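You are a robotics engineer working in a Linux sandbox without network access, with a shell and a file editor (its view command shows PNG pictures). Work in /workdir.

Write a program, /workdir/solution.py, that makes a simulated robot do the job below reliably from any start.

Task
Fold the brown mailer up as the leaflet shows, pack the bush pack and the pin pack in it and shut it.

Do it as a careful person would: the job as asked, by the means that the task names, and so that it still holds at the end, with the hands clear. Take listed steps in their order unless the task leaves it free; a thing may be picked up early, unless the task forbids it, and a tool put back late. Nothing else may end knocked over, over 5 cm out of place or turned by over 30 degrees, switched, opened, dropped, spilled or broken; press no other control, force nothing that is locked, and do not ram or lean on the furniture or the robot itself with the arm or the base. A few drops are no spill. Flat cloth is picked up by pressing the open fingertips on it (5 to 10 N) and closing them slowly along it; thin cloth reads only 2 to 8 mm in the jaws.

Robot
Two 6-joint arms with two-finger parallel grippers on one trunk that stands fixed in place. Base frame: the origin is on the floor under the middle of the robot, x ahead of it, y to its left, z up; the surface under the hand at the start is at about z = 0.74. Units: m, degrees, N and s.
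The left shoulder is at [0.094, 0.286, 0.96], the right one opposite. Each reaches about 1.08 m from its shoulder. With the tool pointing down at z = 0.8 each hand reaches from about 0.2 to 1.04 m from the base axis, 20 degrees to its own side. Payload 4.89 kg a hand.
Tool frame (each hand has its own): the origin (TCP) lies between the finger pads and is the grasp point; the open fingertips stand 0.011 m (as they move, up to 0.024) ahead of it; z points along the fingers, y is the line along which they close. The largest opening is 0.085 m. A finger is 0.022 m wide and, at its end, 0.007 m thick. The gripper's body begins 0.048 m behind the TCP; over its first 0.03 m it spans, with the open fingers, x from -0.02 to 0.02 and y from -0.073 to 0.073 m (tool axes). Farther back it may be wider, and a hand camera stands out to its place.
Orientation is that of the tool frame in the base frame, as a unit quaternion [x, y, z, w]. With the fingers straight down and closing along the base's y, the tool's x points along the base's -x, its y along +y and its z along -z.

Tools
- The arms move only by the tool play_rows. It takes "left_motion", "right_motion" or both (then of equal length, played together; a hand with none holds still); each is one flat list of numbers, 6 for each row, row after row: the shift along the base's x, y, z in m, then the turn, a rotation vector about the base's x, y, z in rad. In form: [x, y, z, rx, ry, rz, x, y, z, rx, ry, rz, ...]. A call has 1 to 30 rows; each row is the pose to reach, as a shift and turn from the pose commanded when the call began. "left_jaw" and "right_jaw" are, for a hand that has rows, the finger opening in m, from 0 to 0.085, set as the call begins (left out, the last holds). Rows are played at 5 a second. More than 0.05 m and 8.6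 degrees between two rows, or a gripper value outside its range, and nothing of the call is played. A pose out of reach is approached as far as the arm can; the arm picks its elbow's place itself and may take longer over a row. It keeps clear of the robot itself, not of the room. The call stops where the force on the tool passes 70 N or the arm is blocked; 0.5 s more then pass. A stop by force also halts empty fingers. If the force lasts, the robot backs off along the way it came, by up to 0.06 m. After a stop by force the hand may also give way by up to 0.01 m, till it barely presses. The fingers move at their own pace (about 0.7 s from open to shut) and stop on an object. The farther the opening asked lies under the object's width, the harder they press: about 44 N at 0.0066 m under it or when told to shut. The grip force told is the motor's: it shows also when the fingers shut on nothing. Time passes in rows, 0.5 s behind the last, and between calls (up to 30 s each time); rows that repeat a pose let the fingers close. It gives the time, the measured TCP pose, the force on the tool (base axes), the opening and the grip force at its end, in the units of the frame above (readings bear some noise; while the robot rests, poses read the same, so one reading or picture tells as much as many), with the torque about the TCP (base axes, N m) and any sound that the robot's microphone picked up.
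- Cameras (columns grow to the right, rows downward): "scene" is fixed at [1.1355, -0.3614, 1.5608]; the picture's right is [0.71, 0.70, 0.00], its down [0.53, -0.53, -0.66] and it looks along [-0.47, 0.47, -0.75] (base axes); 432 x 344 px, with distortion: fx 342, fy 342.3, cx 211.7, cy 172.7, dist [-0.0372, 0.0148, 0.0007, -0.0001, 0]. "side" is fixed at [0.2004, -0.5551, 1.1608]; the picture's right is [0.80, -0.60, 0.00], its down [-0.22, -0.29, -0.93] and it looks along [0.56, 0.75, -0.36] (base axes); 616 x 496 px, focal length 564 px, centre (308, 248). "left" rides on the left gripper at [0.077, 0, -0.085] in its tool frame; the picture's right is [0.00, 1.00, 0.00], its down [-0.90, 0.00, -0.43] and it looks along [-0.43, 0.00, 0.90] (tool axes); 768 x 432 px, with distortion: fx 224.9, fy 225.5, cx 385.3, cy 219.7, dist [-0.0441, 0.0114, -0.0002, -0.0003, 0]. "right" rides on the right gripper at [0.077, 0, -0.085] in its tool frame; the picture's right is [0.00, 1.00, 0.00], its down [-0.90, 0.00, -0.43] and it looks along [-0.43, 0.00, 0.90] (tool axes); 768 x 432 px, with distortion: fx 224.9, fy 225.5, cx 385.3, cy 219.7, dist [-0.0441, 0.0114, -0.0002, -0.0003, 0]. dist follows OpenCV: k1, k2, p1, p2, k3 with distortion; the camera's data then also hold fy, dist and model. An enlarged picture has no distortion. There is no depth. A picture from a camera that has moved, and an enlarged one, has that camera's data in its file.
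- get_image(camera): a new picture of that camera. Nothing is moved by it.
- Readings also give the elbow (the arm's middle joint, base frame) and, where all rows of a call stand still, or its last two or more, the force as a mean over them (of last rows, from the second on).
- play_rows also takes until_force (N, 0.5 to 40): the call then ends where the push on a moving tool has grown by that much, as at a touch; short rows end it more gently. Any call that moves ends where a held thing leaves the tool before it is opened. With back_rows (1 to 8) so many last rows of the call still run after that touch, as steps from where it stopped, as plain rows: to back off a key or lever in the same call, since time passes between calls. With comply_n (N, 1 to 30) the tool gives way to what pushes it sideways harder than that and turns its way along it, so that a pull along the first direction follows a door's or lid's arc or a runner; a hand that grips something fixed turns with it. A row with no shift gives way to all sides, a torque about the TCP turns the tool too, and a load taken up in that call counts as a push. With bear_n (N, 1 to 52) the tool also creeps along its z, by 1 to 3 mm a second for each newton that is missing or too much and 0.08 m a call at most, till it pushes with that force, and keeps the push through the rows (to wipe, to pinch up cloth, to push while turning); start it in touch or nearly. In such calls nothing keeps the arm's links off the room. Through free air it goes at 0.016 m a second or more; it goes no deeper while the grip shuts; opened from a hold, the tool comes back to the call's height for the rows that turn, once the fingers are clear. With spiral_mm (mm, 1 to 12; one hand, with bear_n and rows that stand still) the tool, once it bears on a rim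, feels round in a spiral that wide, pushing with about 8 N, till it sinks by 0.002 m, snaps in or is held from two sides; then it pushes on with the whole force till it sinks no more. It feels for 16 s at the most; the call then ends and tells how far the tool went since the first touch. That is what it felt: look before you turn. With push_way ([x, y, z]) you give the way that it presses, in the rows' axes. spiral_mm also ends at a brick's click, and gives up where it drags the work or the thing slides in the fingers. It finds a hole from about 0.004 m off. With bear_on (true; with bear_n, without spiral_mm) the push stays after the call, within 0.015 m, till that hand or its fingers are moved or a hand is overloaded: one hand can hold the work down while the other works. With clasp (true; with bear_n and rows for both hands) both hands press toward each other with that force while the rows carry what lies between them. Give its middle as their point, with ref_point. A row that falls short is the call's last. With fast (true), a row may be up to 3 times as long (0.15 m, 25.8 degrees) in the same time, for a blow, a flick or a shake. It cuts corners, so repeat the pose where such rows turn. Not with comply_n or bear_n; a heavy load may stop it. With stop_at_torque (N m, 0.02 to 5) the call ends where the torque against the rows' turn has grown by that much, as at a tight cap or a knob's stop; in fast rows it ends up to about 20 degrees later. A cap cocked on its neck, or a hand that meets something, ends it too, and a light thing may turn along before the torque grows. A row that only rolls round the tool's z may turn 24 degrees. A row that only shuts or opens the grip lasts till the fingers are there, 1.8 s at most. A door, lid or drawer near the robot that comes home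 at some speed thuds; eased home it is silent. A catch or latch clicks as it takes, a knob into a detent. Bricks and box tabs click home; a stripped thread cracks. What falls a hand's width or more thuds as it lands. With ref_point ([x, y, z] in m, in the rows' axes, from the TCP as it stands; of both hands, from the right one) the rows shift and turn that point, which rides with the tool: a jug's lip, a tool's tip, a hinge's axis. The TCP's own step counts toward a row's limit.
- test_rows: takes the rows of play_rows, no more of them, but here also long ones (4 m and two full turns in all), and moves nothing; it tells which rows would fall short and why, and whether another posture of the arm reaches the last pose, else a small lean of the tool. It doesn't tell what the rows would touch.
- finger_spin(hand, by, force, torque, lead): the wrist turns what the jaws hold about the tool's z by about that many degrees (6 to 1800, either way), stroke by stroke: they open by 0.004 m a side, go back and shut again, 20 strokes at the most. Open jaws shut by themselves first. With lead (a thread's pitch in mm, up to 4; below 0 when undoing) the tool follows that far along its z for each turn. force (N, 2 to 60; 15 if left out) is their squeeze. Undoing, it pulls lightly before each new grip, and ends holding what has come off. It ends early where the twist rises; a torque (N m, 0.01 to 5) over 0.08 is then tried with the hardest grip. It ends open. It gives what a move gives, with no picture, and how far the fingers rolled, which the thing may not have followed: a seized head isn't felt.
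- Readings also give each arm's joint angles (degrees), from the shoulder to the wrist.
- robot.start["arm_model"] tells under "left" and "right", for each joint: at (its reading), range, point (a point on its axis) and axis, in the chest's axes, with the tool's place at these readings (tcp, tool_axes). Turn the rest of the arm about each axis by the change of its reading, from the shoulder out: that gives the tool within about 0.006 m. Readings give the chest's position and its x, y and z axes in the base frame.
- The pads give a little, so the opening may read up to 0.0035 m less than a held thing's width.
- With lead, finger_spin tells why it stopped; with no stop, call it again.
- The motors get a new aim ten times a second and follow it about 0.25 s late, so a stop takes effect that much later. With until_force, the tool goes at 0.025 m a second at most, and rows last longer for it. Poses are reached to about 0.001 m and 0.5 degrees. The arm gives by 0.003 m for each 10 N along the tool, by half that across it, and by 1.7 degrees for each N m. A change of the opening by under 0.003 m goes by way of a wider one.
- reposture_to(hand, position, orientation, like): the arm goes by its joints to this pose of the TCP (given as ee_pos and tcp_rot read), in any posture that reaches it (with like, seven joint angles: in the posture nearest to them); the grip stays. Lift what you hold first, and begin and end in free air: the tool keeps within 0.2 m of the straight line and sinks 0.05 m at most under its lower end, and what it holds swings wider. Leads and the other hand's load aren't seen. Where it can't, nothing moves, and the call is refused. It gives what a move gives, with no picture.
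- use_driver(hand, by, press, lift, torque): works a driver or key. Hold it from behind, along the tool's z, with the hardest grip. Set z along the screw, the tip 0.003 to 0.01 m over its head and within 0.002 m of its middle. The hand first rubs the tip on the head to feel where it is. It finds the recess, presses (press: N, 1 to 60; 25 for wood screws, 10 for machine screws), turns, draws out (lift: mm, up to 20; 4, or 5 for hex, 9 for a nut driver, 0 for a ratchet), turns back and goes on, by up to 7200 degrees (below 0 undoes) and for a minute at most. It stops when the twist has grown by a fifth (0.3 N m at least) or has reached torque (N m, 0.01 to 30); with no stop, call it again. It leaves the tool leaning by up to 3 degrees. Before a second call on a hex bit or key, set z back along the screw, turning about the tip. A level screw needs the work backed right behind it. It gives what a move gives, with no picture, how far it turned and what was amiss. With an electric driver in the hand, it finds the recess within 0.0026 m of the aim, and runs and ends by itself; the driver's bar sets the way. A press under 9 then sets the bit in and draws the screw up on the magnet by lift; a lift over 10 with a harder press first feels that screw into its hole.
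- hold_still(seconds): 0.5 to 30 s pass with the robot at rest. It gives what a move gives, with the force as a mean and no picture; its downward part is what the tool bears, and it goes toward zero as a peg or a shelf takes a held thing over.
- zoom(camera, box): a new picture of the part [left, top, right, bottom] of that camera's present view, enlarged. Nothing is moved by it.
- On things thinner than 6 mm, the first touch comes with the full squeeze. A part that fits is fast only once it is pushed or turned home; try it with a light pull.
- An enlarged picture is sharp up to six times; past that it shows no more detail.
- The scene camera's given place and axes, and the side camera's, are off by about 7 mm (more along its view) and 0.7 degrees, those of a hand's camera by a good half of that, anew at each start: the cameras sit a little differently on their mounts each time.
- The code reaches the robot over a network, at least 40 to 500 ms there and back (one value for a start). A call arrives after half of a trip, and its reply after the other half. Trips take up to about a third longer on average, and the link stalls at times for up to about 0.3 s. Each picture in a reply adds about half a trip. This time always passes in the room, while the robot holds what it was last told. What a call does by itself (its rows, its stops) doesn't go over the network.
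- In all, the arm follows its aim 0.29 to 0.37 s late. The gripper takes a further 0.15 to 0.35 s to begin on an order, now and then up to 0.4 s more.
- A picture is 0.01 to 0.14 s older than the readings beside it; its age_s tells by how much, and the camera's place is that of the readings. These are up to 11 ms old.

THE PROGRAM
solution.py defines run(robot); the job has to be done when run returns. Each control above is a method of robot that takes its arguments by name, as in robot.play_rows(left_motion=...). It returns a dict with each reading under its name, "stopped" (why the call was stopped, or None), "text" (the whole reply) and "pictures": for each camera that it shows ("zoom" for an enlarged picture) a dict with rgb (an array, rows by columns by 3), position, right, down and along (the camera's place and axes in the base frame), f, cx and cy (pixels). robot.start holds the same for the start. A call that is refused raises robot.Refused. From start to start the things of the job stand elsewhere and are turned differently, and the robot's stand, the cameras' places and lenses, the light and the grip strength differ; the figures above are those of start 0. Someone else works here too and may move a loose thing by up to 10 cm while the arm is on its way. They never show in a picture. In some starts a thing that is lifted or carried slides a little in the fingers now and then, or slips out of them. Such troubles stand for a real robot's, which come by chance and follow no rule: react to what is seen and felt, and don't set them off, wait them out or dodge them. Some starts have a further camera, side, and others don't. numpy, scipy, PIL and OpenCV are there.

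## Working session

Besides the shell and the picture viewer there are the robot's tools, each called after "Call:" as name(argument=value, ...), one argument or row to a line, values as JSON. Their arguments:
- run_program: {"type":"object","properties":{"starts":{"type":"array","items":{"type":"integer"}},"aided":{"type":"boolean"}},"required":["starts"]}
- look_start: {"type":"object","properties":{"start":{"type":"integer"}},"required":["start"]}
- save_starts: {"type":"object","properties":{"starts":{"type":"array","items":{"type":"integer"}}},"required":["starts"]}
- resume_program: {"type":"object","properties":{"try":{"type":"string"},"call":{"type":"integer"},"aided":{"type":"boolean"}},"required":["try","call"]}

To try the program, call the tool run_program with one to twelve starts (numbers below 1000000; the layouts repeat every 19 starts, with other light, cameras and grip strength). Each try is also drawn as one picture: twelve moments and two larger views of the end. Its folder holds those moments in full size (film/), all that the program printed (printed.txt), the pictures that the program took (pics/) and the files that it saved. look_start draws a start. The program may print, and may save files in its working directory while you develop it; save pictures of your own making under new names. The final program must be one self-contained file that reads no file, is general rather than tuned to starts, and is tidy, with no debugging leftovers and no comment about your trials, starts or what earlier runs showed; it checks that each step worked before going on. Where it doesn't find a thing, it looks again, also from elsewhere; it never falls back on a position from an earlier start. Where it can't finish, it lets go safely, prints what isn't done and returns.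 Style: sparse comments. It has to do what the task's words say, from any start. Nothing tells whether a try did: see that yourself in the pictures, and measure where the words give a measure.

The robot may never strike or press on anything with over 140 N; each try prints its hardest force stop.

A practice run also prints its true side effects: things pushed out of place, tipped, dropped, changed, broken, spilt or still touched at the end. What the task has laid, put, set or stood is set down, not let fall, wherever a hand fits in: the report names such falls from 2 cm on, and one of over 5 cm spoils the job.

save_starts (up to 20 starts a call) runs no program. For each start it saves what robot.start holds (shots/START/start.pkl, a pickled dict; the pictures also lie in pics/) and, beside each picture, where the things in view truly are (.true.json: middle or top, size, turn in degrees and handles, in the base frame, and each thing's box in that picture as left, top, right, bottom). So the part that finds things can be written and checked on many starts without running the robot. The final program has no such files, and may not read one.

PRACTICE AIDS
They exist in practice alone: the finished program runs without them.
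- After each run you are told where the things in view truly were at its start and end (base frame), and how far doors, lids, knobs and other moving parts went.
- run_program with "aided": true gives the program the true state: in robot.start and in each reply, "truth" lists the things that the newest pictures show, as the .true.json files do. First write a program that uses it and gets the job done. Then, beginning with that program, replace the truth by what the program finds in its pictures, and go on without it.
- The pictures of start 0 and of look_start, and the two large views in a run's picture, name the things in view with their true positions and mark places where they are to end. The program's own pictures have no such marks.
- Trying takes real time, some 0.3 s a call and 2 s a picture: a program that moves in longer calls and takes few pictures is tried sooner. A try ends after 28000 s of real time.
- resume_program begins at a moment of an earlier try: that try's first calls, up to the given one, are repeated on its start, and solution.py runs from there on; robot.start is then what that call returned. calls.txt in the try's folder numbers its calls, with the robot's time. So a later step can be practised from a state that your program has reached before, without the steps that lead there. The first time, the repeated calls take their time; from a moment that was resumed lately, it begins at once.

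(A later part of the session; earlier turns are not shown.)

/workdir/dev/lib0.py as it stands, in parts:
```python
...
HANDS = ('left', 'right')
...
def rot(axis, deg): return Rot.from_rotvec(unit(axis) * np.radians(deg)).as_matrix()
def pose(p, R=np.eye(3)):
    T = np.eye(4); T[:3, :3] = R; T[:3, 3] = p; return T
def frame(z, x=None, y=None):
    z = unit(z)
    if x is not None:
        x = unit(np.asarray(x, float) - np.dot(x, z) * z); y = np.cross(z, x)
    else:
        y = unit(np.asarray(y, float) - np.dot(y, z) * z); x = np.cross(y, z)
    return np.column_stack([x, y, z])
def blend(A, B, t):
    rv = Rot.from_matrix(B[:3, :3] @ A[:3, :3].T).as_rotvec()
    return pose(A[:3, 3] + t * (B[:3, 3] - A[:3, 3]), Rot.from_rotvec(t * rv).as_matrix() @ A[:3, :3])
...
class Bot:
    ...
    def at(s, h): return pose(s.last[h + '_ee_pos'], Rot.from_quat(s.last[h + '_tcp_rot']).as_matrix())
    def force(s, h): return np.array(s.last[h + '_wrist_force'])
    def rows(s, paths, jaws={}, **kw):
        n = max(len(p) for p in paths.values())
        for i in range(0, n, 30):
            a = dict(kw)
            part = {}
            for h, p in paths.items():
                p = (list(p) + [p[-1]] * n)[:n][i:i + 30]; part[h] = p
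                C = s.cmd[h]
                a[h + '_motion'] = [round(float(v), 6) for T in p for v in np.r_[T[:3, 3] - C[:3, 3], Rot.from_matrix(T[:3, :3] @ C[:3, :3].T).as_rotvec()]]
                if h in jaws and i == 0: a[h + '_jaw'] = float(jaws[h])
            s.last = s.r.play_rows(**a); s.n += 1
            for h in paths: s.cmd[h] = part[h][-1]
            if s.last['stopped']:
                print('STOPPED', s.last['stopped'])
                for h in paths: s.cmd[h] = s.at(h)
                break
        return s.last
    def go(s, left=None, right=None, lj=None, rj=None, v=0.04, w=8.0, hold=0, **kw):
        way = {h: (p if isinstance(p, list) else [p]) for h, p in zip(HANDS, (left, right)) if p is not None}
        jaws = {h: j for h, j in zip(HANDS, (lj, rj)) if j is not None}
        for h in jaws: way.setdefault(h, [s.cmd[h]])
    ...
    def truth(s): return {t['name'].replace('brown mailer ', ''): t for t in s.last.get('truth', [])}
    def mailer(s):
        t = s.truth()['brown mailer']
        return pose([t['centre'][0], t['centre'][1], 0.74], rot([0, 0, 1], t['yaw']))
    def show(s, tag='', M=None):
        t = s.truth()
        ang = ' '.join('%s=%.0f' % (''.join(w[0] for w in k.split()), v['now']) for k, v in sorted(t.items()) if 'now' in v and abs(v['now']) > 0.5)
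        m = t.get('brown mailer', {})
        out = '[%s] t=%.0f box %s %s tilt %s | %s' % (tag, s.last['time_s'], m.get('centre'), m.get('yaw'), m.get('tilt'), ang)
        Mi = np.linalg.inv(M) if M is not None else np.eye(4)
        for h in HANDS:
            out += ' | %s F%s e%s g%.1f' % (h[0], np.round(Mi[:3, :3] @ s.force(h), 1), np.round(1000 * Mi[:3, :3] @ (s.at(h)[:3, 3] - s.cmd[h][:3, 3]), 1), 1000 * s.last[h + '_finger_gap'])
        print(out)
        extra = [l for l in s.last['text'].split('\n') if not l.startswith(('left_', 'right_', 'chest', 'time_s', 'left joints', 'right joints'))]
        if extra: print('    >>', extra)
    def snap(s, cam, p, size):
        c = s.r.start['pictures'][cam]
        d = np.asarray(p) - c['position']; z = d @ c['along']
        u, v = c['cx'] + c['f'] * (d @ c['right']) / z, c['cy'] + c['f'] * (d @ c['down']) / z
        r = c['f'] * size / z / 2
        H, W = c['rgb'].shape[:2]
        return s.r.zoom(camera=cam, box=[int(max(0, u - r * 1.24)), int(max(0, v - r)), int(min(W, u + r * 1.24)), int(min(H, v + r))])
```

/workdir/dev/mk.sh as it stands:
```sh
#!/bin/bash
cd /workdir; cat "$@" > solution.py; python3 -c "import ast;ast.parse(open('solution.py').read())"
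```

Call:
run_program(
  starts=[9],
  aided=true,
)

```text
start 9: the program ran to its end; ended at 118 s after 41 calls; force stops 0; side effects: spares box back is still touched; picture: runs/004_start9/film.png
truly, at the start (base frame, m): brown mailer middle [0.802, 0.097, 0.741], turned -5.0 degrees; bush pack middle [0.652, 0.462, 0.748], turned 94.0 degrees; brown mailer inside top [0.802, 0.101, 0.743], turned -5.0 degrees; pin pack middle [0.692, -0.061, 0.748], turned 148.0 degrees; brown mailer left lid wing middle [0.719, 0.265, 0.741], turned to 0.0 degrees (shut 90.0, open 0.0); brown mailer left front ear middle [0.687, 0.028, 0.741], turned to -0.0 degrees (shut 90.0, open 0.0); brown mailer tuck flap middle [0.824, 0.33, 0.741], turned to -0.0 degrees (shut 90.0, open 0.0); brown mailer lid middle [0.817, 0.256, 0.741], turned to -0.0 degrees (shut 90.0, open 0.0); brown mailer left back ear middle [0.702, 0.185, 0.741], turned to 0.0 degrees (shut 90.0, open 0.0); brown mailer front wall middle [0.794, 0.017, 0.741], turned to 0.0 degrees (shut 90.0, open 0.0); brown mailer left wall top middle [0.652, 0.111, 0.741], turned to -0.0 degrees (shut 90.0, open 0.0); brown mailer left inner wall middle [0.621, 0.114, 0.741], turned to -0.0 degrees (shut 90.0, open 0.0); brown mailer left outer wall middle [0.685, 0.108, 0.741], turned to -0.0 degrees (shut 90.0, open 0.0); brown mailer back wall middle [0.809, 0.177, 0.741], turned to -0.0 degrees (shut 90.0, open 0.0); brown mailer right lid wing middle [0.914, 0.247, 0.741], turned to 0.0 degrees (shut 90.0, open 0.0); brown mailer right front ear middle [0.901, 0.008, 0.741], turned to -0.0 degrees (shut 90.0, open 0.0)
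truly, at the end (base frame, m): brown mailer middle [0.802, 0.097, 0.742], turned -5.0 degrees; bush pack middle [0.652, 0.462, 0.748], turned 94.0 degrees; brown mailer inside top [0.802, 0.101, 0.743], turned -5.0 degrees; pin pack middle [0.692, -0.061, 0.748], turned 148.0 degrees; brown mailer back wall middle [0.809, 0.177, 0.741], turned to 0.0 degrees (shut 90.0, open 0.0); brown mailer front wall middle [0.794, 0.017, 0.742], turned to -0.0 degrees (shut 90.0, open 0.0); brown mailer left back ear middle [0.702, 0.186, 0.742], turned to 0.1 degrees (shut 90.0, open 0.0); brown mailer lid middle [0.817, 0.256, 0.741], turned to 0.0 degrees (shut 90.0, open 0.0); brown mailer left lid wing middle [0.719, 0.265, 0.742], turned to 0.1 degrees (shut 90.0, open 0.0); brown mailer left front ear middle [0.687, 0.028, 0.742], turned to 0.0 degrees (shut 90.0, open 0.0); brown mailer left outer wall middle [0.685, 0.108, 0.742], turned to 0.0 degrees (shut 90.0, open 0.0); brown mailer right back ear middle [0.916, 0.166, 0.742], turned to 0.0 degrees (shut 90.0, open 0.0); brown mailer left wall top middle [0.653, 0.111, 0.742], turned to -0.0 degrees (shut 90.0, open 0.0); brown mailer right lid wing middle [0.914, 0.247, 0.742], turned to 0.0 degrees (shut 90.0, open 0.0); brown mailer right front ear middle [0.901, 0.008, 0.742], turned to -0.0 degrees (shut 90.0, open 0.0); brown mailer tuck flap middle [0.824, 0.33, 0.741], turned to -0.0 degrees (shut 90.0, open 0.0)
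truly, parts that move: brown mailer left lid wing turns from 90 (shut) to 0 (open) degrees: 0 at the start, 0 to 0.1 on the way, 0.1 at the end; brown mailer left front ear turns from 90 (shut) to 0 (open) degrees: -0 at the start, -0 to -0 on the way, 0 at the end; brown mailer tuck flap turns from 90 (shut) to 0 (open) degrees: -0 at the start, -0 to -0 on the way, -0 at the end; brown mailer lid turns from 90 (shut) to 0 (open) degrees: -0 at the start, -0 to 0.1 on the way, 0 at the end; brown mailer left back ear turns from 90 (shut) to 0 (open) degrees: 0 at the start, 0 to 0.1 on the way, 0.1 at the end; brown mailer front wall turns from 90 (shut) to 0 (open) degrees: 0 at the start, 0 to 0 on the way, -0 at the end; brown mailer left wall top turns from 90 (shut) to 0 (open) degrees: -0 at the start, -0 to -0 on the way, -0 at the end; brown mailer left inner wall turns from 90 (shut) to 0 (open) degrees: -0 at the start, -0 to -0 on the way, -0 at the end
 | r F[ 0.7 -1.3  0.4] e[-1.  -0.6 -1.9] g0.1
[u-0.020] t=48 box [0.802, 0.097, 0.742] -5.0 tilt 0 |  | l F[0.2 0.4 0.6] e[-0.1 -0.   0. ] g0.0 | r F[ 0.1 -0.5  0.1] e[-0.8 -1.1 -1.7] g0.1
[u-0.010] t=49 box [0.802, 0.097, 0.742] -5.0 tilt 0 |  | l F[-0.1 -0.5  0.6] e[-0.1 -0.   0. ] g0.0 | r F[ 0.4 -0.1 -0.2] e[-1.  -0.2 -1.7] g0.1
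[u0.000] t=51 box [0.802, 0.097, 0.742] -5.0 tilt 0 |  | l F[-0.2  0.9  0.1] e[-0.1 -0.   0. ] g0.0 | r F[ 0.2 -0.1 -0.1] e[-1.  -0.5 -1.9] g0.1
[u0.010] t=53 box [0.802, 0.097, 0.742] -5.0 tilt 0 |  | l F[ 0.6 -1.2  1.7] e[-0.1 -0.   0. ] g0.0 | r F[-0.4  0.5  0. ] e[-0.7 -0.1 -2.5] g0.1
[u0.020] t=55 box [0.802, 0.097, 0.742] -5.0 tilt 0 |  | l F[ 0.4 -0.1  1.1] e[-0.1 -0.   0. ] g0.0 | r F[0.9 0.3 0.2] e[-1.2 -0.7 -2.3] g0.1
[released] t=58 box [0.802, 0.097, 0.742] -5.0 tilt 0 |  | l F[-0.5  0.1  1.5] e[-0.1 -0.   0. ] g0.0 | r F[-0.1  0.3 -0.2] e[-1.4 -0.6 -2.2] g0.1
[later] t=64 box [0.802, 0.097, 0.742] -5.0 tilt 0 |  | l F[-0.4  0.1  1.5] e[-0.1 -0.   0. ] g0.0 | r F[-0.2 -1.1  0.2] e[-1.4 -0.5 -2.2] g0.1
[u-0.030] t=67 box [0.802, 0.097, 0.742] -5.0 tilt 0 |  | l F[-0.9  0.6  0.9] e[-0.1 -0.   0. ] g0.0 | r F[ 0.5 -0.4  0.2] e[-0.5 -0.4 -2. ] g0.1
[u-0.020] t=68 box [0.802, 0.097, 0.742] -5.0 tilt 0 |  | l F[ 0.3 -0.9  2.3] e[-0.1 -0.   0. ] g0.0 | r F[-0.4  1.   0.1] e[-0.8 -0.5 -2. ] g0.1
[u-0.010] t=70 box [0.802, 0.097, 0.742] -5.0 tilt 0 |  | l F[ 0.3 -0.7  2.1] e[-0.1 -0.   0. ] g0.0 | r F[-0.3 -0.4  0.4] e[-0.4 -0.2 -1.7] g0.1
[u0.000] t=72 box [0.802, 0.097, 0.742] -5.0 tilt 0 |  | l F[0.5 0.1 0.5] e[-0.1 -0.   0. ] g0.0 | r F[-0.4  0.3 -0.3] e[-0.6 -0.2 -1.5] g0.1
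[u0.010] t=74 box [0.802, 0.097, 0.742] -5.0 tilt 0 |  | l F[-0.5  0.5  0.9] e[-0.1 -0.   0. ] g0.0 | r F[ 0.   0.  -0.3] e[-0.2 -0.4 -2.1] g0.1
[u0.020] t=76 box [0.802, 0.097, 0.742] -5.0 tilt 0 |  | l F[0. 0. 1.] e[-0.1 -0.   0. ] g0.0 | r F[ 0.6 -0.3 -0.2] e[-1.  -0.3 -1.9] g0.1
[u0.030] t=78 box [0.802, 0.097, 0.742] -5.0 tilt 0 |  | l F[-0.2 -0.2  1.4] e[-0.1 -0.   0. ] g0.0 | r F[-0.8 -0.7 -0.2] e[-0.6  0.1 -2. ] g0.1
[released] t=81 box [0.802, 0.097, 0.742] -5.0 tilt 0 |  | l F[-0.3  1.   0.4] e[-0.1 -0.   0. ] g0.0 | r F[-1.2  0.4 -0.5] e[-0.6  0.2 -2.3] g0.1
[later] t=87 box [0.802, 0.097, 0.742] -5.0 tilt 0 |  | l F[-0.2 -0.1  1.4] e[-0.1 -0.   0. ] g0.0 | r F[-0.4 -0.6  0.4] e[-0.6  0.3 -2.3] g0.1
[later] t=118 box [0.802, 0.097, 0.742] -5.0 tilt 0 |  | l F[0.2 0.6 1.8] e[-0.1 -0.   0. ] g0.0 | r F[ 0.2 -0.2 -0.2] e[-0.6  0.3 -2.4] g0.1
```

```bash
cd /workdir; cat $(ls -d runs/* | tail -1)/printed.txt
```

```text
[over] t=3 box [0.802, 0.097, 0.741] -5.0 tilt 0 |  | l F[ 0.6 -0.2  0.4] e[-0.4  0.9 -0.8] g0.0 | r F[0.9 0.8 0. ] e[0.6 0.2 0.5] g0.1
[low] t=5 box [0.802, 0.097, 0.741] -5.0 tilt 0 |  | l F[-0.2 -0.4  0.2] e[-0.3  1.2  0.2] g0.0 | r F[ 0.2  0.3 -0.4] e[ 1.   0.5 -0.5] g0.1
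STOPPED stopped in row 1 (right hand): the force on the tool changed by as much as was asked; the commanded pose now lies on the row's line, as far along as the tool got
[touch] t=6 box [0.802, 0.097, 0.741] -5.0 tilt 0 |  | l F[ 1.  -1.2 -0.2] e[-0.2  1.3  0.5] g0.0 | r F[ 0.1 -0.7  0.4] e[0. 0. 0.] g0.1
    >> ["stopped in row 1 (right hand): the force on the tool changed by as much as was asked; the commanded pose now lies on the row's line, as far along as the tool got"]
[-0.0289 -0.1243  0.0241]
STOPPED stopped in row 1 (left hand): the force on the tool changed by as much as was asked; the commanded pose now lies on the row's line, as far along as the tool got
[hold] t=8 box [0.802, 0.097, 0.742] -5.0 tilt 0 |  | l F[-0.1  0.1  2.3] e[0. 0. 0.] g0.0 | r F[-0.7  0.6 -0.4] e[-0.1 -0.   0.1] g0.1
    >> ["stopped in row 1 (left hand): the force on the tool changed by as much as was asked; the commanded pose now lies on the row's line, as far along as the tool got"]
[-0.0301  0.0863  0.0269]
[hold] t=10 box [0.802, 0.097, 0.741] -5.0 tilt 0 |  | l F[ 0.3 -0.2  1.2] e[0. 0. 0.] g0.0 | r F[0.9 0.2 0.5] e[-0.1 -0.   0. ] g0.1
[up] t=11 box [0.802, 0.097, 0.741] -5.0 tilt 0 |  | l F[0.8 0.4 0.4] e[0. 0. 0.] g0.0 | r F[0.  0.6 0.1] e[ 0.3 -0.2 -0.1] g0.1
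[-0.0297 -0.1252  0.025 ]
STOPPED stopped in row 1 (right hand): the force on the tool changed by as much as was asked; the commanded pose now lies on the row's line, as far along as the tool got
[edge] t=13 box [0.802, 0.097, 0.742] -5.0 tilt 0 |  | l F[0.1 0.5 1.1] e[-0.2 -0.   0. ] g0.0 | r F[0.2 1.2 1.7] e[0. 0. 0.] g0.1
    >> ["stopped in row 1 (right hand): the force on the tool changed by as much as was asked; the commanded pose now lies on the row's line, as far along as the tool got"]
[-0.0293 -0.1101  0.0269]
[edge] t=14 box [0.802, 0.097, 0.742] -5.0 tilt 0 |  | l F[0.2 0.5 1.4] e[-0.2 -0.   0. ] g0.0 | r F[0.9 1.5 3.5] e[-0.2 -0.5 -0.1] g0.1
[a3] t=16 box [0.802, 0.097, 0.742] -5.0 tilt 0 |  | l F[ 0.4 -0.6  0.5] e[-0.2 -0.   0. ] g0.0 | r F[ 1.7 -0.8  3. ] e[ 0.5 -1.  -1.3] g0.1
[a6] t=17 box [0.802, 0.097, 0.742] -5.0 tilt 0 |  | l F[-0.3 -0.3  1.5] e[-0.2 -0.   0. ] g0.0 | r F[-0.4 -0.4  0.9] e[-0.8 -0.4 -2.3] g0.1
[a10] t=19 box [0.802, 0.097, 0.742] -5.0 tilt 0 |  | l F[0.1 0.7 0.8] e[-0.2 -0.   0. ] g0.0 | r F[0.8 0.1 0.7] e[-0.7 -0.9 -2.3] g0.1
[a15] t=20 box [0.802, 0.097, 0.742] -5.0 tilt 0 |  | l F[0.2 0.7 1.7] e[-0.2 -0.   0. ] g0.0 | r F[-0.4  0.6  0.2] e[-0.6 -0.8 -2.4] g0.1
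[a20] t=22 box [0.802, 0.097, 0.742] -5.0 tilt 0 |  | l F[ 0.6 -0.2  1.6] e[-0.2 -0.   0. ] g0.0 | r F[ 0.4  0.9 -1.4] e[-0.6 -0.5 -2. ] g0.1
[a30] t=24 box [0.802, 0.097, 0.742] -5.0 tilt 0 |  | l F[-1.1 -0.4  0.7] e[-0.2 -0.   0. ] g0.0 | r F[ 0.3 -0.1  0.7] e[-1.1 -0.8 -2.4] g0.1
[a40] t=26 box [0.802, 0.097, 0.742] -5.0 tilt 0 |  | l F[-0.7 -0.1  0.7] e[-0.2 -0.   0. ] g0.0 | r F[-0.2  0.9  0.5] e[-1.1 -0.7 -2.3] g0.1
[u-0.030] t=29 box [0.802, 0.097, 0.742] -5.0 tilt 0 |  | l F[-0.7  0.1  0.9] e[-0.1 -0.   0. ] g0.0 | r F[-0.1  0.6 -0.3] e[-0.8 -0.7 -1.9] g0.1
[u-0.020] t=30 box [0.802, 0.097, 0.742] -5.0 tilt 0 |  | l F[-0.7 -0.5  1.1] e[-0.1 -0.   0. ] g0.0 | r F[ 0.4  0.  -0.2] e[-1.1 -0.6 -1.8] g0.1
[u-0.010] t=32 box [0.802, 0.097, 0.742] -5.0 tilt 0 |  | l F[-0.3  0.4  0.9] e[-0.1 -0.   0. ] g0.0 | r F[-0.4 -0.  -0.7] e[-0.8 -0.6 -2.9] g0.1
[u0.000] t=34 box [0.802, 0.097, 0.742] -5.0 tilt 0 |  | l F[-0.8 -0.3  1.2] e[-0.1 -0.   0. ] g0.0 | r F[-0.4 -0.1  0.3] e[-1.2 -0.7 -2.9] g0.1
[released] t=37 box [0.802, 0.097, 0.742] -5.0 tilt 0 |  | l F[0.2 0.3 1.6] e[-0.1 -0.   0. ] g0.0 | r F[ 0.  -0.1 -0.5] e[-1.2 -0.5 -2.2] g0.1
[later] t=43 box [0.802, 0.097, 0.742] -5.0 tilt 0 |  | l F[0.2 0.9 1.4] e[-0.1 -0.   0. ] g0.0 | r F[-0.1 -0.1  0.2] e[-1.2 -0.5 -2.2] g0.1
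[u-0.030] t=46 box [0.802, 0.097, 0.742] -5.0 tilt 0 |  | l F[0.9 0.3 0.6] e[-0.1 -0.   0. ] g0.0 | r F[ 0.7 -1.3  0.4] e[-1.  -0.6 -1.9] g0.1
[u-0.020] t=48 box [0.802, 0.097, 0.742] -5.0 tilt 0 |  | l F[0.2 0.4 0.6] e[-0.1 -0.   0. ] g0.0 | r F[ 0.1 -0.5  0.1] e[-0.8 -1.1 -1.7] g0.1
[u-0.010] t=49 box [0.802, 0.097, 0.742] -5.0 tilt 0 |  | l F[-0.1 -0.5  0.6] e[-0.1 -0.   0. ] g0.0 | r F[ 0.4 -0.1 -0.2] e[-1.  -0.2 -1.7] g0.1
[u0.000] t=51 box [0.802, 0.097, 0.742] -5.0 tilt 0 |  | l F[-0.2  0.9  0.1] e[-0.1 -0.   0. ] g0.0 | r F[ 0.2 -0.1 -0.1] e[-1.  -0.5 -1.9] g0.1
[u0.010] t=53 box [0.802, 0.097, 0.742] -5.0 tilt 0 |  | l F[ 0.6 -1.2  1.7] e[-0.1 -0.   0. ] g0.0 | r F[-0.4  0.5  0. ] e[-0.7 -0.1 -2.5] g0.1
[u0.020] t=55 box [0.802, 0.097, 0.742] -5.0 tilt 0 |  | l F[ 0.4 -0.1  1.1] e[-0.1 -0.   0. ] g0.0 | r F[0.9 0.3 0.2] e[-1.2 -0.7 -2.3] g0.1
[released] t=58 box [0.802, 0.097, 0.742] -5.0 tilt 0 |  | l F[-0.5  0.1  1.5] e[-0.1 -0.   0. ] g0.0 | r F[-0.1  0.3 -0.2] e[-1.4 -0.6 -2.2] g0.1
[later] t=64 box [0.802, 0.097, 0.742] -5.0 tilt 0 |  | l F[-0.4  0.1  1.5] e[-0.1 -0.   0. ] g0.0 | r F[-0.2 -1.1  0.2] e[-1.4 -0.5 -2.2] g0.1
[u-0.030] t=67 box [0.802, 0.097, 0.742] -5.0 tilt 0 |  | l F[-0.9  0.6  0.9] e[-0.1 -0.   0. ] g0.0 | r F[ 0.5 -0.4  0.2] e[-0.5 -0.4 -2. ] g0.1
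[u-0.020] t=68 box [0.802, 0.097, 0.742] -5.0 tilt 0 |  | l F[ 0.3 -0.9  2.3] e[-0.1 -0.   0. ] g0.0 | r F[-0.4  1.   0.1] e[-0.8 -0.5 -2. ] g0.1
[u-0.010] t=70 box [0.802, 0.097, 0.742] -5.0 tilt 0 |  | l F[ 0.3 -0.7  2.1] e[-0.1 -0.   0. ] g0.0 | r F[-0.3 -0.4  0.4] e[-0.4 -0.2 -1.7] g0.1
[u0.000] t=72 box [0.802, 0.097, 0.742] -5.0 tilt 0 |  | l F[0.5 0.1 0.5] e[-0.1 -0.   0. ] g0.0 | r F[-0.4  0.3 -0.3] e[-0.6 -0.2 -1.5] g0.1
[u0.010] t=74 box [0.802, 0.097, 0.742] -5.0 tilt 0 |  | l F[-0.5  0.5  0.9] e[-0.1 -0.   0. ] g0.0 | r F[ 0.   0.  -0.3] e[-0.2 -0.4 -2.1] g0.1
[u0.020] t=76 box [0.802, 0.097, 0.742] -5.0 tilt 0 |  | l F[0. 0. 1.] e[-0.1 -0.   0. ] g0.0 | r F[ 0.6 -0.3 -0.2] e[-1.  -0.3 -1.9] g0.1
[u0.030] t=78 box [0.802, 0.097, 0.742] -5.0 tilt 0 |  | l F[-0.2 -0.2  1.4] e[-0.1 -0.   0. ] g0.0 | r F[-0.8 -0.7 -0.2] e[-0.6  0.1 -2. ] g0.1
[released] t=81 box [0.802, 0.097, 0.742] -5.0 tilt 0 |  | l F[-0.3  1.   0.4] e[-0.1 -0.   0. ] g0.0 | r F[-1.2  0.4 -0.5] e[-0.6  0.2 -2.3] g0.1
[later] t=87 box [0.802, 0.097, 0.742] -5.0 tilt 0 |  | l F[-0.2 -0.1  1.4] e[-0.1 -0.   0. ] g0.0 | r F[-0.4 -0.6  0.4] e[-0.6  0.3 -2.3] g0.1
[later] t=118 box [0.802, 0.097, 0.742] -5.0 tilt 0 |  | l F[0.2 0.6 1.8] e[-0.1 -0.   0. ] g0.0 | r F[ 0.2 -0.2 -0.2] e[-0.6  0.3 -2.4] g0.1
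```

```bash
cd /workdir; python3 - <<'E'
s=open('dev/lib0.py').read()
s=s.replace("""            for h in paths: s.cmd[h] = part[h][-1]
            if s.last['stopped']:
                print('STOPPED', s.last['stopped'])
                for h in paths: s.cmd[h] = s.at(h)
                break
""","""            if s.last['stopped']:
                for h in paths:
                    way = [s.cmd[h]] + part[h]; now = s.at(h)
                    c = [blend(A, B, t) for A, B in zip(way, way[1:]) for t in np.linspace(0, 1, 41)]
                    s.cmd[h] = min(c, key=lambda T: np.linalg.norm(T[:3, 3] - now[:3, 3]))
                break
            for h in paths: s.cmd[h] = s.at(h) if 'bear_n' in kw else part[h][-1]
""")
a=s.index("    def show(s"); e=s.index("    def snap(")
s=s[:a]+'''    def show(s, tag='', M=None, hands=HANDS):
        t = s.truth()
        ang = ' '.join('%s=%.0f' % (''.join(w[0] for w in k.split()), v['now']) for k, v in sorted(t.items()) if 'now' in v and abs(v['now']) > 0.5)
        m = t.get('brown mailer', {})
        out = '[%s] %.0fs %s' % (tag, s.last['time_s'], ang)
        st = (m.get('centre'), m.get('yaw'), m.get('tilt'))
        if m and st != getattr(s, 'st', None): out += ' box%s %s t%s' % st
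        s.st = st
        Mi = np.linalg.inv(M) if M is not None else np.eye(4)
        f = lambda v, d=0: ','.join('%.*f' % (d, x) for x in v)
        for h in hands:
            out += ' |%s p%s F%s' % (h[0], f(1000 * (Mi @ s.at(h))[:3, 3], 1), f(Mi[:3, :3] @ s.force(h), 1))
            if s.last[h + '_finger_gap'] > 0.0005: out += ' g%.1f' % (1000 * s.last[h + '_finger_gap'])
        extra = [l for l in s.last['text'].split('\\n') if not l.startswith(('left_', 'right_', 'chest', 'time_s', 'left joints', 'right joints'))]
        extra = ['touch' if 'changed by as much' in l else l for l in extra]
        print(out, *extra)
'''+s[e:]
open('dev/lib0.py','w').write(s)
E
cat > dev/e3.py <<'E'
def run(robot):
    b = Bot(robot); M = b.mailer()
    def tip(p, R, d=0.024, y=0): return M @ pose(np.array(p) - R @ [0, y, d], R)
    RL = frame([0,0,-1], x=[0,1,0]); RR = frame([0,0,-1], x=[-1,0,0]); RX = frame([0,0,-1], x=[0,-1,0])
    b.go(left=tip([-0.03,0.085,0.1], RL), right=tip([-0.03,-0.125,0.1], RR), lj=0, rj=0)
    b.go(left=tip([-0.03,0.085,0.006], RL), right=tip([-0.03,-0.125,0.012], RR))
    b.go(left=b.cmd['left'], hold=6, bear_n=20, bear_on=True); b.show('hold', M)
    b.snap('scene', (M @ [-0.03,-0.125,0.02,1])[:3], 0.12)
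    robot.zoom(camera='right', box=[330,215,440,277])
    def attempt(name, R, off, z, d=0.024, y=0, jaw=0):
        Y = -0.1094 - off
        b.go(right=tip([-0.03,Y-0.005,0.02], R, d, y), rj=jaw)
        b.go(right=tip([-0.03,Y-0.005,z], R, d, y), v=0.01, hold=2); b.show(name, M, ['right'])
        for u in (0, 0.002):
            b.go(right=tip([-0.03,Y+u,z], R, d, y), v=0.002, hold=2); b.show(' u%.3f' % u, M, ['right'])
        for h in (0.004, 0.012):
            b.go(right=tip([-0.03,Y+0.002+h*h/0.116,z+h], R, d, y), v=0.002, hold=2); b.show(' h%.3f' % h, M, ['right'])
        b.go(right=tip([-0.03,Y-0.01,0.02], R, d, y)); b.show(' off', M, ['right'])
    attempt('outer', RR, 0.007, -0.0005)
    attempt('narrow', RX, 0.011, -0.0005)
    b.snap('scene', (M @ [-0.03,-0.125,0.02,1])[:3], 0.12)
    attempt('narrow lean', rot([1,0,0], 15) @ RX, 0.011, 0.002)
    b.show('end', M)
E
dev/mk.sh dev/lib0.py dev/e3.py
```

```text
(no output)
```

Call:
run_program(
  starts=[9],
  aided=true,
)

```text
start 9: the program ran to its end; ended at 45 s after 27 calls; force stops 0; side effects: spares box back is still touched; picture: runs/005_start9/film.png
truly, at the start (base frame, m): brown mailer middle [0.802, 0.097, 0.741], turned -5.0 degrees; bush pack middle [0.652, 0.462, 0.748], turned 94.0 degrees; brown mailer inside top [0.802, 0.101, 0.743], turned -5.0 degrees; pin pack middle [0.692, -0.061, 0.748], turned 148.0 degrees; brown mailer left lid wing middle [0.719, 0.265, 0.741], turned to 0.0 degrees (shut 90.0, open 0.0); brown mailer left front ear middle [0.687, 0.028, 0.741], turned to -0.0 degrees (shut 90.0, open 0.0); brown mailer tuck flap middle [0.824, 0.33, 0.741], turned to -0.0 degrees (shut 90.0, open 0.0); brown mailer lid middle [0.817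, 0.256, 0.741], turned to -0.0 degrees (shut 90.0, open 0.0); brown mailer left back ear middle [0.702, 0.185, 0.741], turned to 0.0 degrees (shut 90.0, open 0.0); brown mailer front wall middle [0.794, 0.017, 0.741], turned to 0.0 degrees (shut 90.0, open 0.0); brown mailer left wall top middle [0.652, 0.111, 0.741], turned to -0.0 degrees (shut 90.0, open 0.0); brown mailer left inner wall middle [0.621, 0.114, 0.741], turned to -0.0 degrees (shut 90.0, open 0.0); brown mailer left outer wall middle [0.685, 0.108, 0.741], turned to -0.0 degrees (shut 90.0, open 0.0); brown mailer back wall middle [0.809, 0.177, 0.741], turned to -0.0 degrees (shut 90.0, open 0.0); brown mailer right lid wing middle [0.914, 0.247, 0.741], turned to 0.0 degrees (shut 90.0, open 0.0); brown mailer right front ear middle [0.901, 0.008, 0.741], turned to -0.0 degrees (shut 90.0, open 0.0)
truly, at the end (base frame, m): brown mailer middle [0.803, 0.097, 0.742], turned -5.0 degrees; bush pack middle [0.652, 0.462, 0.748], turned 94.0 degrees; brown mailer inside top [0.803, 0.101, 0.743], turned -5.0 degrees; pin pack middle [0.692, -0.061, 0.748], turned 148.0 degrees; brown mailer back wall middle [0.81, 0.177, 0.741], turned to -0.0 degrees (shut 90.0, open 0.0); brown mailer front wall middle [0.796, 0.017, 0.742], turned to 1.0 degrees (shut 90.0, open 0.0); brown mailer left back ear middle [0.703, 0.185, 0.742], turned to 0.2 degrees (shut 90.0, open 0.0); brown mailer lid middle [0.817, 0.256, 0.742], turned to 0.1 degrees (shut 90.0, open 0.0); brown mailer left lid wing middle [0.72, 0.265, 0.742], turned to 0.2 degrees (shut 90.0, open 0.0); brown mailer left front ear middle [0.689, 0.028, 0.742], turned to -0.0 degrees (shut 90.0, open 0.0); brown mailer left outer wall middle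 [0.686, 0.107, 0.742], turned to 0.4 degrees (shut 90.0, open 0.0); brown mailer right back ear middle [0.917, 0.166, 0.742], turned to 0.1 degrees (shut 90.0, open 0.0); brown mailer left wall top middle [0.654, 0.11, 0.742], turned to -0.0 degrees (shut 90.0, open 0.0); brown mailer right lid wing middle [0.915, 0.247, 0.742], turned to 0.1 degrees (shut 90.0, open 0.0); brown mailer tuck flap middle [0.824, 0.33, 0.742], turned to -0.0 degrees (shut 90.0, open 0.0); brown mailer right front ear middle [0.903, 0.008, 0.742], turned to -0.0 degrees (shut 90.0, open 0.0)
truly, parts that move: brown mailer left lid wing turns from 90 (shut) to 0 (open) degrees: 0 at the start, 0 to 0.2 on the way, 0.2 at the end; brown mailer left front ear turns from 90 (shut) to 0 (open) degrees: -0 at the start, -0 to -0 on the way, -0 at the end; brown mailer tuck flap turns from 90 (shut) to 0 (open) degrees: -0 at the start, -0 to -0 on the way, -0 at the end; brown mailer lid turns from 90 (shut) to 0 (open) degrees: -0 at the start, -0 to 0.1 on the way, 0.1 at the end; brown mailer left back ear turns from 90 (shut) to 0 (open) degrees: 0 at the start, 0 to 0.2 on the way, 0.2 at the end; brown mailer front wall turns from 90 (shut) to 0 (open) degrees: 0 at the start, 0 to 1.1 on the way, 1 at the end; brown mailer left wall top turns from 90 (shut) to 0 (open) degrees: -0 at the start, -0 to -0 on the way, -0 at the end; brown mailer left inner wall turns from 90 (shut) to 0 (open) degrees: -0 at the start, -0 to -0 on the way, -0 at the end
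[hold] 7s  box[0.802, 0.097, 0.742] -5.0 t0 |l p-30.2,86.3,26.4 F-7.0,0.7,19.4 |r p-29.6,-124.8,36.1 F0.9,0.4,0.0
[outer] 11s  |r p-29.9,-121.0,23.9 F1.0,-0.1,1.4
[ u0.000] 13s  |r p-30.1,-116.2,24.0 F-0.3,-1.2,0.5
[ u0.002] 15s  |r p-29.7,-115.3,24.0 F-2.1,-1.8,1.7
[ h0.004] 16s bw=1 box[0.802, 0.097, 0.742] -5.0 t1 |r p-29.5,-115.2,27.1 F-1.0,-2.4,0.0
[ h0.012] 19s bw=3 fw=1 box[0.802, 0.097, 0.745] -5.0 t3 |r p-29.2,-114.5,34.6 F0.7,-3.1,0.2
[ off] 20s fw=1 box[0.802, 0.097, 0.742] -5.0 t0 |r p-30.0,-126.4,43.6 F0.2,-0.1,0.5
[narrow] 25s fw=1 |r p-29.1,-125.3,24.0 F1.8,-1.3,1.5
[ u0.000] 27s fw=1 box[0.803, 0.097, 0.742] -5.0 t0 |r p-30.0,-121.1,24.0 F-0.7,-0.3,1.1
[ u0.002] 28s fw=1 |r p-29.7,-120.2,23.9 F-1.3,-5.6,3.4
[ h0.004] 30s bw=1 fw=1 box[0.803, 0.097, 0.742] -5.0 t1 |r p-29.4,-120.0,25.9 F-1.2,-4.7,0.3
[ h0.012] 32s bw=4 fw=1 box[0.803, 0.097, 0.745] -5.0 t4 |r p-29.4,-119.7,34.6 F-0.1,-6.7,-0.9
[ off] 33s fw=1 box[0.803, 0.097, 0.742] -5.0 t0 |r p-29.9,-130.0,43.9 F-0.5,0.2,0.3
[narrow lean] 37s fw=1 |r p-29.7,-131.9,25.8 F-1.2,0.6,3.1
[ u0.000] 38s fw=1 |r p-29.7,-126.9,25.9 F0.8,-1.2,1.6
[ u0.002] 40s fw=1 |r p-29.3,-125.0,25.8 F-0.1,-0.7,2.2
[ h0.004] 42s fw=1 |r p-29.5,-124.3,28.5 F-0.3,-0.2,-0.3
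[ h0.012] 44s fw=1 |r p-29.9,-123.4,36.8 F-0.1,0.5,0.7
[ off] 45s fw=1 |r p-29.9,-136.1,43.3 F-0.1,-0.2,0.4
[end] 45s fw=1 |l p-29.3,86.3,26.4 F-4.3,2.8,19.5 |r p-29.9,-136.1,43.3 F-0.1,-0.2,0.4
```

```bash
cd /workdir; R=$(ls -d runs/* | tail -1); head -12 $R/printed.txt; python3 dev/vis.py 3 600 $R/pics/*zoom.png
```

```text
[hold] 7s  box[0.802, 0.097, 0.742] -5.0 t0 |l p-30.2,86.3,26.4 F-7.0,0.7,19.4 |r p-29.6,-124.8,36.1 F0.9,0.4,0.0
[outer] 11s  |r p-29.9,-121.0,23.9 F1.0,-0.1,1.4
[ u0.000] 13s  |r p-30.1,-116.2,24.0 F-0.3,-1.2,0.5
[ u0.002] 15s  |r p-29.7,-115.3,24.0 F-2.1,-1.8,1.7
[ h0.004] 16s bw=1 box[0.802, 0.097, 0.742] -5.0 t1 |r p-29.5,-115.2,27.1 F-1.0,-2.4,0.0
[ h0.012] 19s bw=3 fw=1 box[0.802, 0.097, 0.745] -5.0 t3 |r p-29.2,-114.5,34.6 F0.7,-3.1,0.2
[ off] 20s fw=1 box[0.802, 0.097, 0.742] -5.0 t0 |r p-30.0,-126.4,43.6 F0.2,-0.1,0.5
[narrow] 25s fw=1 |r p-29.1,-125.3,24.0 F1.8,-1.3,1.5
[ u0.000] 27s fw=1 box[0.803, 0.097, 0.742] -5.0 t0 |r p-30.0,-121.1,24.0 F-0.7,-0.3,1.1
[ u0.002] 28s fw=1 |r p-29.7,-120.2,23.9 F-1.3,-5.6,3.4
[ h0.004] 30s bw=1 fw=1 box[0.803, 0.097, 0.742] -5.0 t1 |r p-29.4,-120.0,25.9 F-1.2,-4.7,0.3
[ h0.012] 32s bw=4 fw=1 box[0.803, 0.097, 0.745] -5.0 t4 |r p-29.4,-119.7,34.6 F-0.1,-6.7,-0.9
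```

View /workdir/pics/s.png

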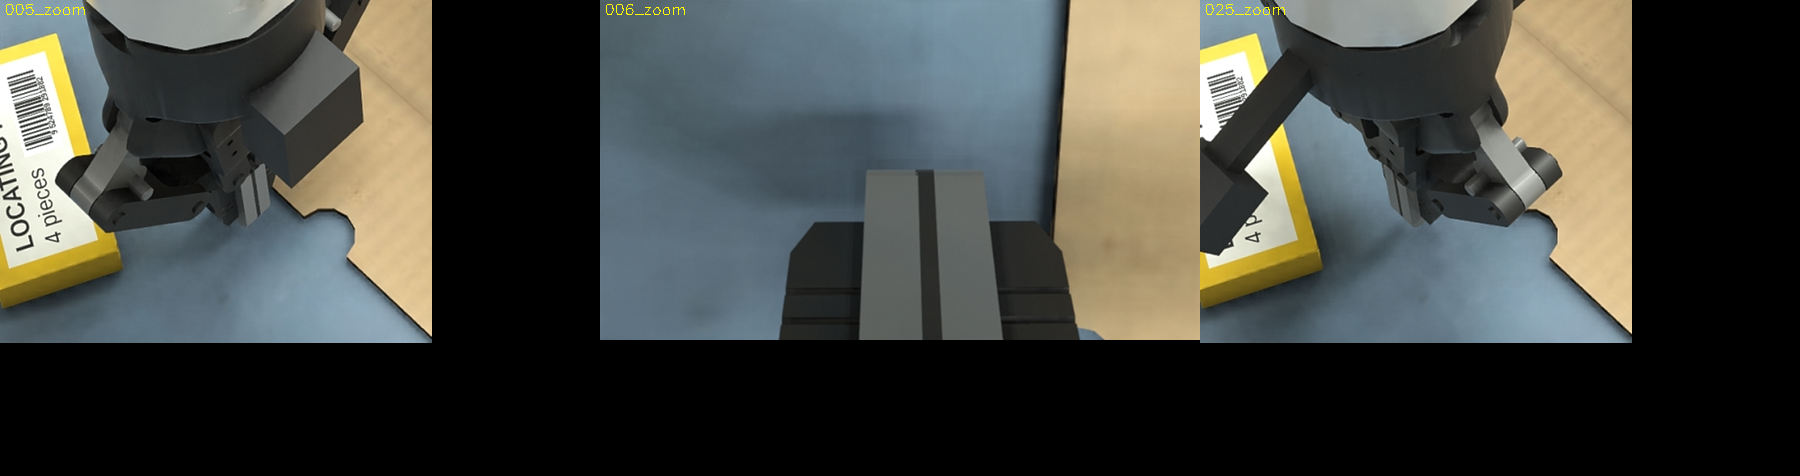

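```bash
cd /workdir; cat > dev/e4.py <<'E'
def run(robot):
    b = Bot(robot); M = b.mailer()
    def tip(p, R, d=0.024, y=0): return M @ pose(np.array(p) - R @ [0, y, d], R)
    RL = rot([1,0,0], -25) @ frame([0,0,-1], x=[0,1,0]); RX = frame([0,0,-1], x=[0,-1,0])
    X = -0.03
    b.go(left=tip([X,0.03,0.1], RL), right=tip([X,-0.127,0.1], RX), lj=0, rj=0)
    b.go(left=tip([X,0.03,0.010], RL), right=tip([X,-0.127,0.012], RX))
    b.go(left=b.cmd['left'], hold=6, bear_n=25, bear_on=True, push_way=[0,0,-1]); b.show('hold', M)
    Y = -0.1094 - 0.011; z = -0.0005
    b.go(right=tip([X,Y-0.005,z], RX), v=0.01, hold=1)
    b.go(right=tip([X,Y+0.002,z], RX), v=0.002, hold=1); b.show('edge', M, ['right'])
    L = 0.058
    def arc(a): 
        a = np.radians(a); return tip([X, Y + 0.0025 + L * (1 - np.cos(a)), z + L * np.sin(a)], RX)
    a0 = 0
    for a in (8, 16, 28, 40):
        b.go(right=[arc(x) for x in np.arange(a0 + 2, a + 1, 2)], hold=3); b.show('a%d' % a, M, ['right']); a0 = a
    zt = 0.03
    for amax in (-0.02, 0.0, 0.015, 0.03, 0.042):
        b.go(right=tip([X, -0.0515 - 0.0125 + amax, zt], RX), v=0.005, hold=8); b.show('u%.3f' % amax, M, ['right'])
        b.go(right=tip([X, -0.125, zt], RX), v=0.01, hold=1); b.show('  released', M, [])
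        b.last = robot.hold_still(seconds=5); b.show('  later', M, [])
    b.snap('scene', M[:3,3], 0.3)
    b.last = robot.hold_still(seconds=30); b.show('later', M)
E
dev/mk.sh dev/lib0.py dev/e4.py
```

```text
(no output)
```

Call:
run_program(
  starts=[9],
  aided=true,
)

```text
start 9: the program ran to its end; ended at 122 s after 26 calls; force stops 0; side effects: spares box is still touched; picture: runs/006_start9/film.png
truly, at the start (base frame, m): brown mailer middle [0.802, 0.097, 0.741], turned -5.0 degrees; bush pack middle [0.652, 0.462, 0.748], turned 94.0 degrees; brown mailer inside top [0.802, 0.101, 0.743], turned -5.0 degrees; pin pack middle [0.692, -0.061, 0.748], turned 148.0 degrees; brown mailer left lid wing middle [0.719, 0.265, 0.741], turned to 0.0 degrees (shut 90.0, open 0.0); brown mailer left front ear middle [0.687, 0.028, 0.741], turned to -0.0 degrees (shut 90.0, open 0.0); brown mailer tuck flap middle [0.824, 0.33, 0.741], turned to -0.0 degrees (shut 90.0, open 0.0); brown mailer lid middle [0.817, 0.256, 0.741], turned to -0.0 degrees (shut 90.0, open 0.0); brown mailer left back ear middle [0.702, 0.185, 0.741], turned to 0.0 degrees (shut 90.0, open 0.0); brown mailer front wall middle [0.794, 0.017, 0.741], turned to 0.0 degrees (shut 90.0, open 0.0); brown mailer left wall top middle [0.652, 0.111, 0.741], turned to -0.0 degrees (shut 90.0, open 0.0); brown mailer left inner wall middle [0.621, 0.114, 0.741], turned to -0.0 degrees (shut 90.0, open 0.0); brown mailer left outer wall middle [0.685, 0.108, 0.741], turned to -0.0 degrees (shut 90.0, open 0.0); brown mailer back wall middle [0.809, 0.177, 0.741], turned to -0.0 degrees (shut 90.0, open 0.0); brown mailer right lid wing middle [0.914, 0.247,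 0.741], turned to 0.0 degrees (shut 90.0, open 0.0); brown mailer right front ear middle [0.901, 0.008, 0.741], turned to -0.0 degrees (shut 90.0, open 0.0)
truly, at the end (base frame, m): brown mailer middle [0.804, 0.097, 0.741], turned -5.0 degrees; bush pack middle [0.652, 0.462, 0.748], turned 94.0 degrees; brown mailer inside top [0.804, 0.101, 0.743], turned -5.0 degrees; pin pack middle [0.692, -0.061, 0.748], turned 148.0 degrees; brown mailer back wall middle [0.811, 0.178, 0.742], turned to 0.2 degrees (shut 90.0, open 0.0); brown mailer front wall middle [0.797, 0.018, 0.745], turned to 7.7 degrees (shut 90.0, open 0.0); brown mailer left back ear middle [0.704, 0.186, 0.742], turned to 0.1 degrees (shut 90.0, open 0.0); brown mailer left outer wall middle [0.687, 0.108, 0.742], turned to 0.7 degrees (shut 90.0, open 0.0); brown mailer left front ear middle [0.69, 0.029, 0.745], turned to -0.0 degrees (shut 90.0, open 0.0); brown mailer lid middle [0.818, 0.256, 0.742], turned to -0.1 degrees (shut 90.0, open 0.0); brown mailer left wall top middle [0.655, 0.111, 0.742], turned to -0.0 degrees (shut 90.0, open 0.0); brown mailer left lid wing middle [0.721, 0.265, 0.742], turned to -0.0 degrees (shut 90.0, open 0.0); brown mailer right back ear middle [0.918, 0.166, 0.742], turned to 0.0 degrees (shut 90.0, open 0.0); brown mailer right front ear middle [0.904, 0.009, 0.745], turned to -0.0 degrees (shut 90.0, open 0.0); brown mailer right outer wall middle [0.921, 0.087, 0.742], turned to 0.3 degrees (shut 90.0, open 0.0); brown mailer left inner wall middle [0.623, 0.114, 0.743], turned to -0.0 degrees (shut 90.0, open 0.0)
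truly, parts that move: brown mailer left lid wing turns from 90 (shut) to 0 (open) degrees: 0 at the start, 0 to 0 on the way, -0 at the end; brown mailer left front ear turns from 90 (shut) to 0 (open) degrees: -0 at the start, -0 to -0 on the way, -0 at the end; brown mailer tuck flap turns from 90 (shut) to 0 (open) degrees: -0 at the start, -0 to -0 on the way, -0 at the end; brown mailer lid turns from 90 (shut) to 0 (open) degrees: -0 at the start, -0.1 to -0 on the way, -0.1 at the end; brown mailer left back ear turns from 90 (shut) to 0 (open) degrees: 0 at the start, 0 to 0.1 on the way, 0.1 at the end; brown mailer front wall turns from 90 (shut) to 0 (open) degrees: 0 at the start, 0 to 13.6 on the way, 7.7 at the end; brown mailer left wall top turns from 90 (shut) to 0 (open) degrees: -0 at the start, -0 to -0 on the way, -0 at the end; brown mailer left inner wall turns from 90 (shut) to 0 (open) degrees: -0 at the start, -0 to -0 on the way, -0 at the end
[hold] 7s  box[0.802, 0.097, 0.741] -5.0 t0 |l p-30.1,40.7,28.6 F-7.4,-0.8,26.0 |r p-29.3,-126.0,36.3 F0.1,-0.2,0.2
[edge] 10s  |r p-30.1,-120.3,24.4 F-0.1,-5.0,1.2
[a8] 13s fw=6 box[0.802, 0.097, 0.742] -5.0 t0 |r p-30.3,-119.7,31.1 F1.4,-5.6,-1.5
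[a16] 15s bw=2 fw=9 box[0.803, 0.097, 0.743] -5.0 t2 |r p-29.9,-118.6,39.2 F1.3,-5.8,-2.0
[a28] 18s bw=4 fw=14 low=1 box[0.803, 0.098, 0.745] -5.0 t4 |r p-30.0,-116.0,50.4 F1.9,-11.2,-0.8
[a40] 20s fw=8 low=1 box[0.803, 0.098, 0.741] -5.0 t0 |r p-30.6,-104.5,61.3 F-0.3,0.8,0.0
[u-0.020] 24s fw=8 low=1 |r p-30.6,-84.2,54.3 F-0.7,-0.4,0.6
[  released] 26s fw=8 low=1
[  later] 32s fw=8 low=1
[u0.000] 37s fw=8 low=1 |r p-30.4,-63.8,54.3 F-0.0,0.1,0.2
[  released] 40s fw=8 low=1 box[0.804, 0.098, 0.741] -5.0 t0
[  later] 46s fw=8 low=1
[u0.015] 52s fw=8 low=1 |r p-29.5,-49.1,53.9 F-0.1,-0.2,-0.7
[  released] 54s fw=8 low=1 box[0.804, 0.097, 0.741] -5.0 t0
[  later] 60s fw=8 low=1
[u0.030] 66s fw=8 low=1 |r p-30.5,-33.8,54.2 F0.2,0.9,0.4
[  released] 69s fw=8 low=1
[  later] 75s fw=8 low=1
[u0.042] 82s fw=8 low=1 |r p-30.0,-21.7,53.6 F-0.6,0.2,-0.2
[  released] 85s fw=8 low=1
[  later] 91s fw=8 low=1
[later] 122s fw=8 low=1 |l p-28.5,41.9,28.6 F-0.9,0.6,24.7 |r p-30.4,-125.0,54.0 F-0.0,0.1,-1.0
```

```bash
cd /workdir; cat > dev/e4.py <<'E'
def run(robot):
    b = Bot(robot); M = b.mailer()
    def tip(p, R, d=0.024, y=0): return M @ pose(np.array(p) - R @ [0, y, d], R)
    RL = rot([1,0,0], -25) @ frame([0,0,-1], x=[0,1,0]); RX = frame([0,0,-1], x=[0,-1,0])
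    X = 0.03; XH = -0.04
    b.go(left=tip([XH,-0.02,0.1], RL), right=tip([X,-0.127,0.1], RX), lj=0, rj=0)
    b.go(left=tip([XH,-0.02,0.010], RL), right=tip([X,-0.127,0.012], RX))
    b.go(left=b.cmd['left'], hold=6, bear_n=25, bear_on=True, push_way=[0,0,-1]); b.show('hold', M)
    Y = -0.1094 - 0.011; z = -0.0005
    b.go(right=tip([X,Y-0.005,z], RX), v=0.01, hold=1)
    b.go(right=tip([X,Y+0.002,z], RX), v=0.002, hold=1); b.show('edge', M, ['right'])
    L = 0.058
    def arc(a): 
        a = np.radians(a); return tip([X, Y + 0.002 + L * (1 - np.cos(a)), z + L * np.sin(a)], RX)
    a0 = 0
    for a in (8, 16, 26):
        b.go(right=[arc(x) for x in np.arange(a0 + 2, a + 1, 2)], hold=3); b.show('a%d' % a, M, ['right']); a0 = a
    b.go(right=tip([X, -0.127, 0.02], RX), v=0.01, hold=1); b.show('  released', M, [])
    b.go(right=tip([X, -0.127, 0.003], RX), v=0.01, hold=1)
    b.go(right=[tip([X, Y+0.004, 0.003], RX), tip([X, Y+0.012, 0.018], RX), tip([X, Y+0.025, 0.03], RX)], v=0.003, hold=3); b.show('again', M)
    zt = 0.03
    for amax in (-0.02, 0.0, 0.015, 0.03, 0.045):
        if amax == 0.015:
            b.go(left=[tip([XH,-0.02,0.02], RL), tip([XH,0.03,0.02], RL), tip([XH,0.03,0.010], RL)])
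            b.go(left=b.cmd['left'], hold=6, bear_n=25, bear_on=True, push_way=[0,0,-1]); b.show('hold', M)
        b.go(right=tip([X, -0.0515 - 0.0125 + amax, zt], RX), v=0.005, hold=8); b.show('u%.3f' % amax, M, ['right'])
        b.go(right=tip([X, -0.115, zt], RX), v=0.015, hold=1); b.show('  released', M, [])
        b.last = robot.hold_still(seconds=3); b.show('  later', M, [])
    b.snap('scene', M[:3,3], 0.3)
    b.last = robot.hold_still(seconds=30); b.show('later', M)
E
dev/mk.sh dev/lib0.py dev/e4.py
```

```text
(no output)
```

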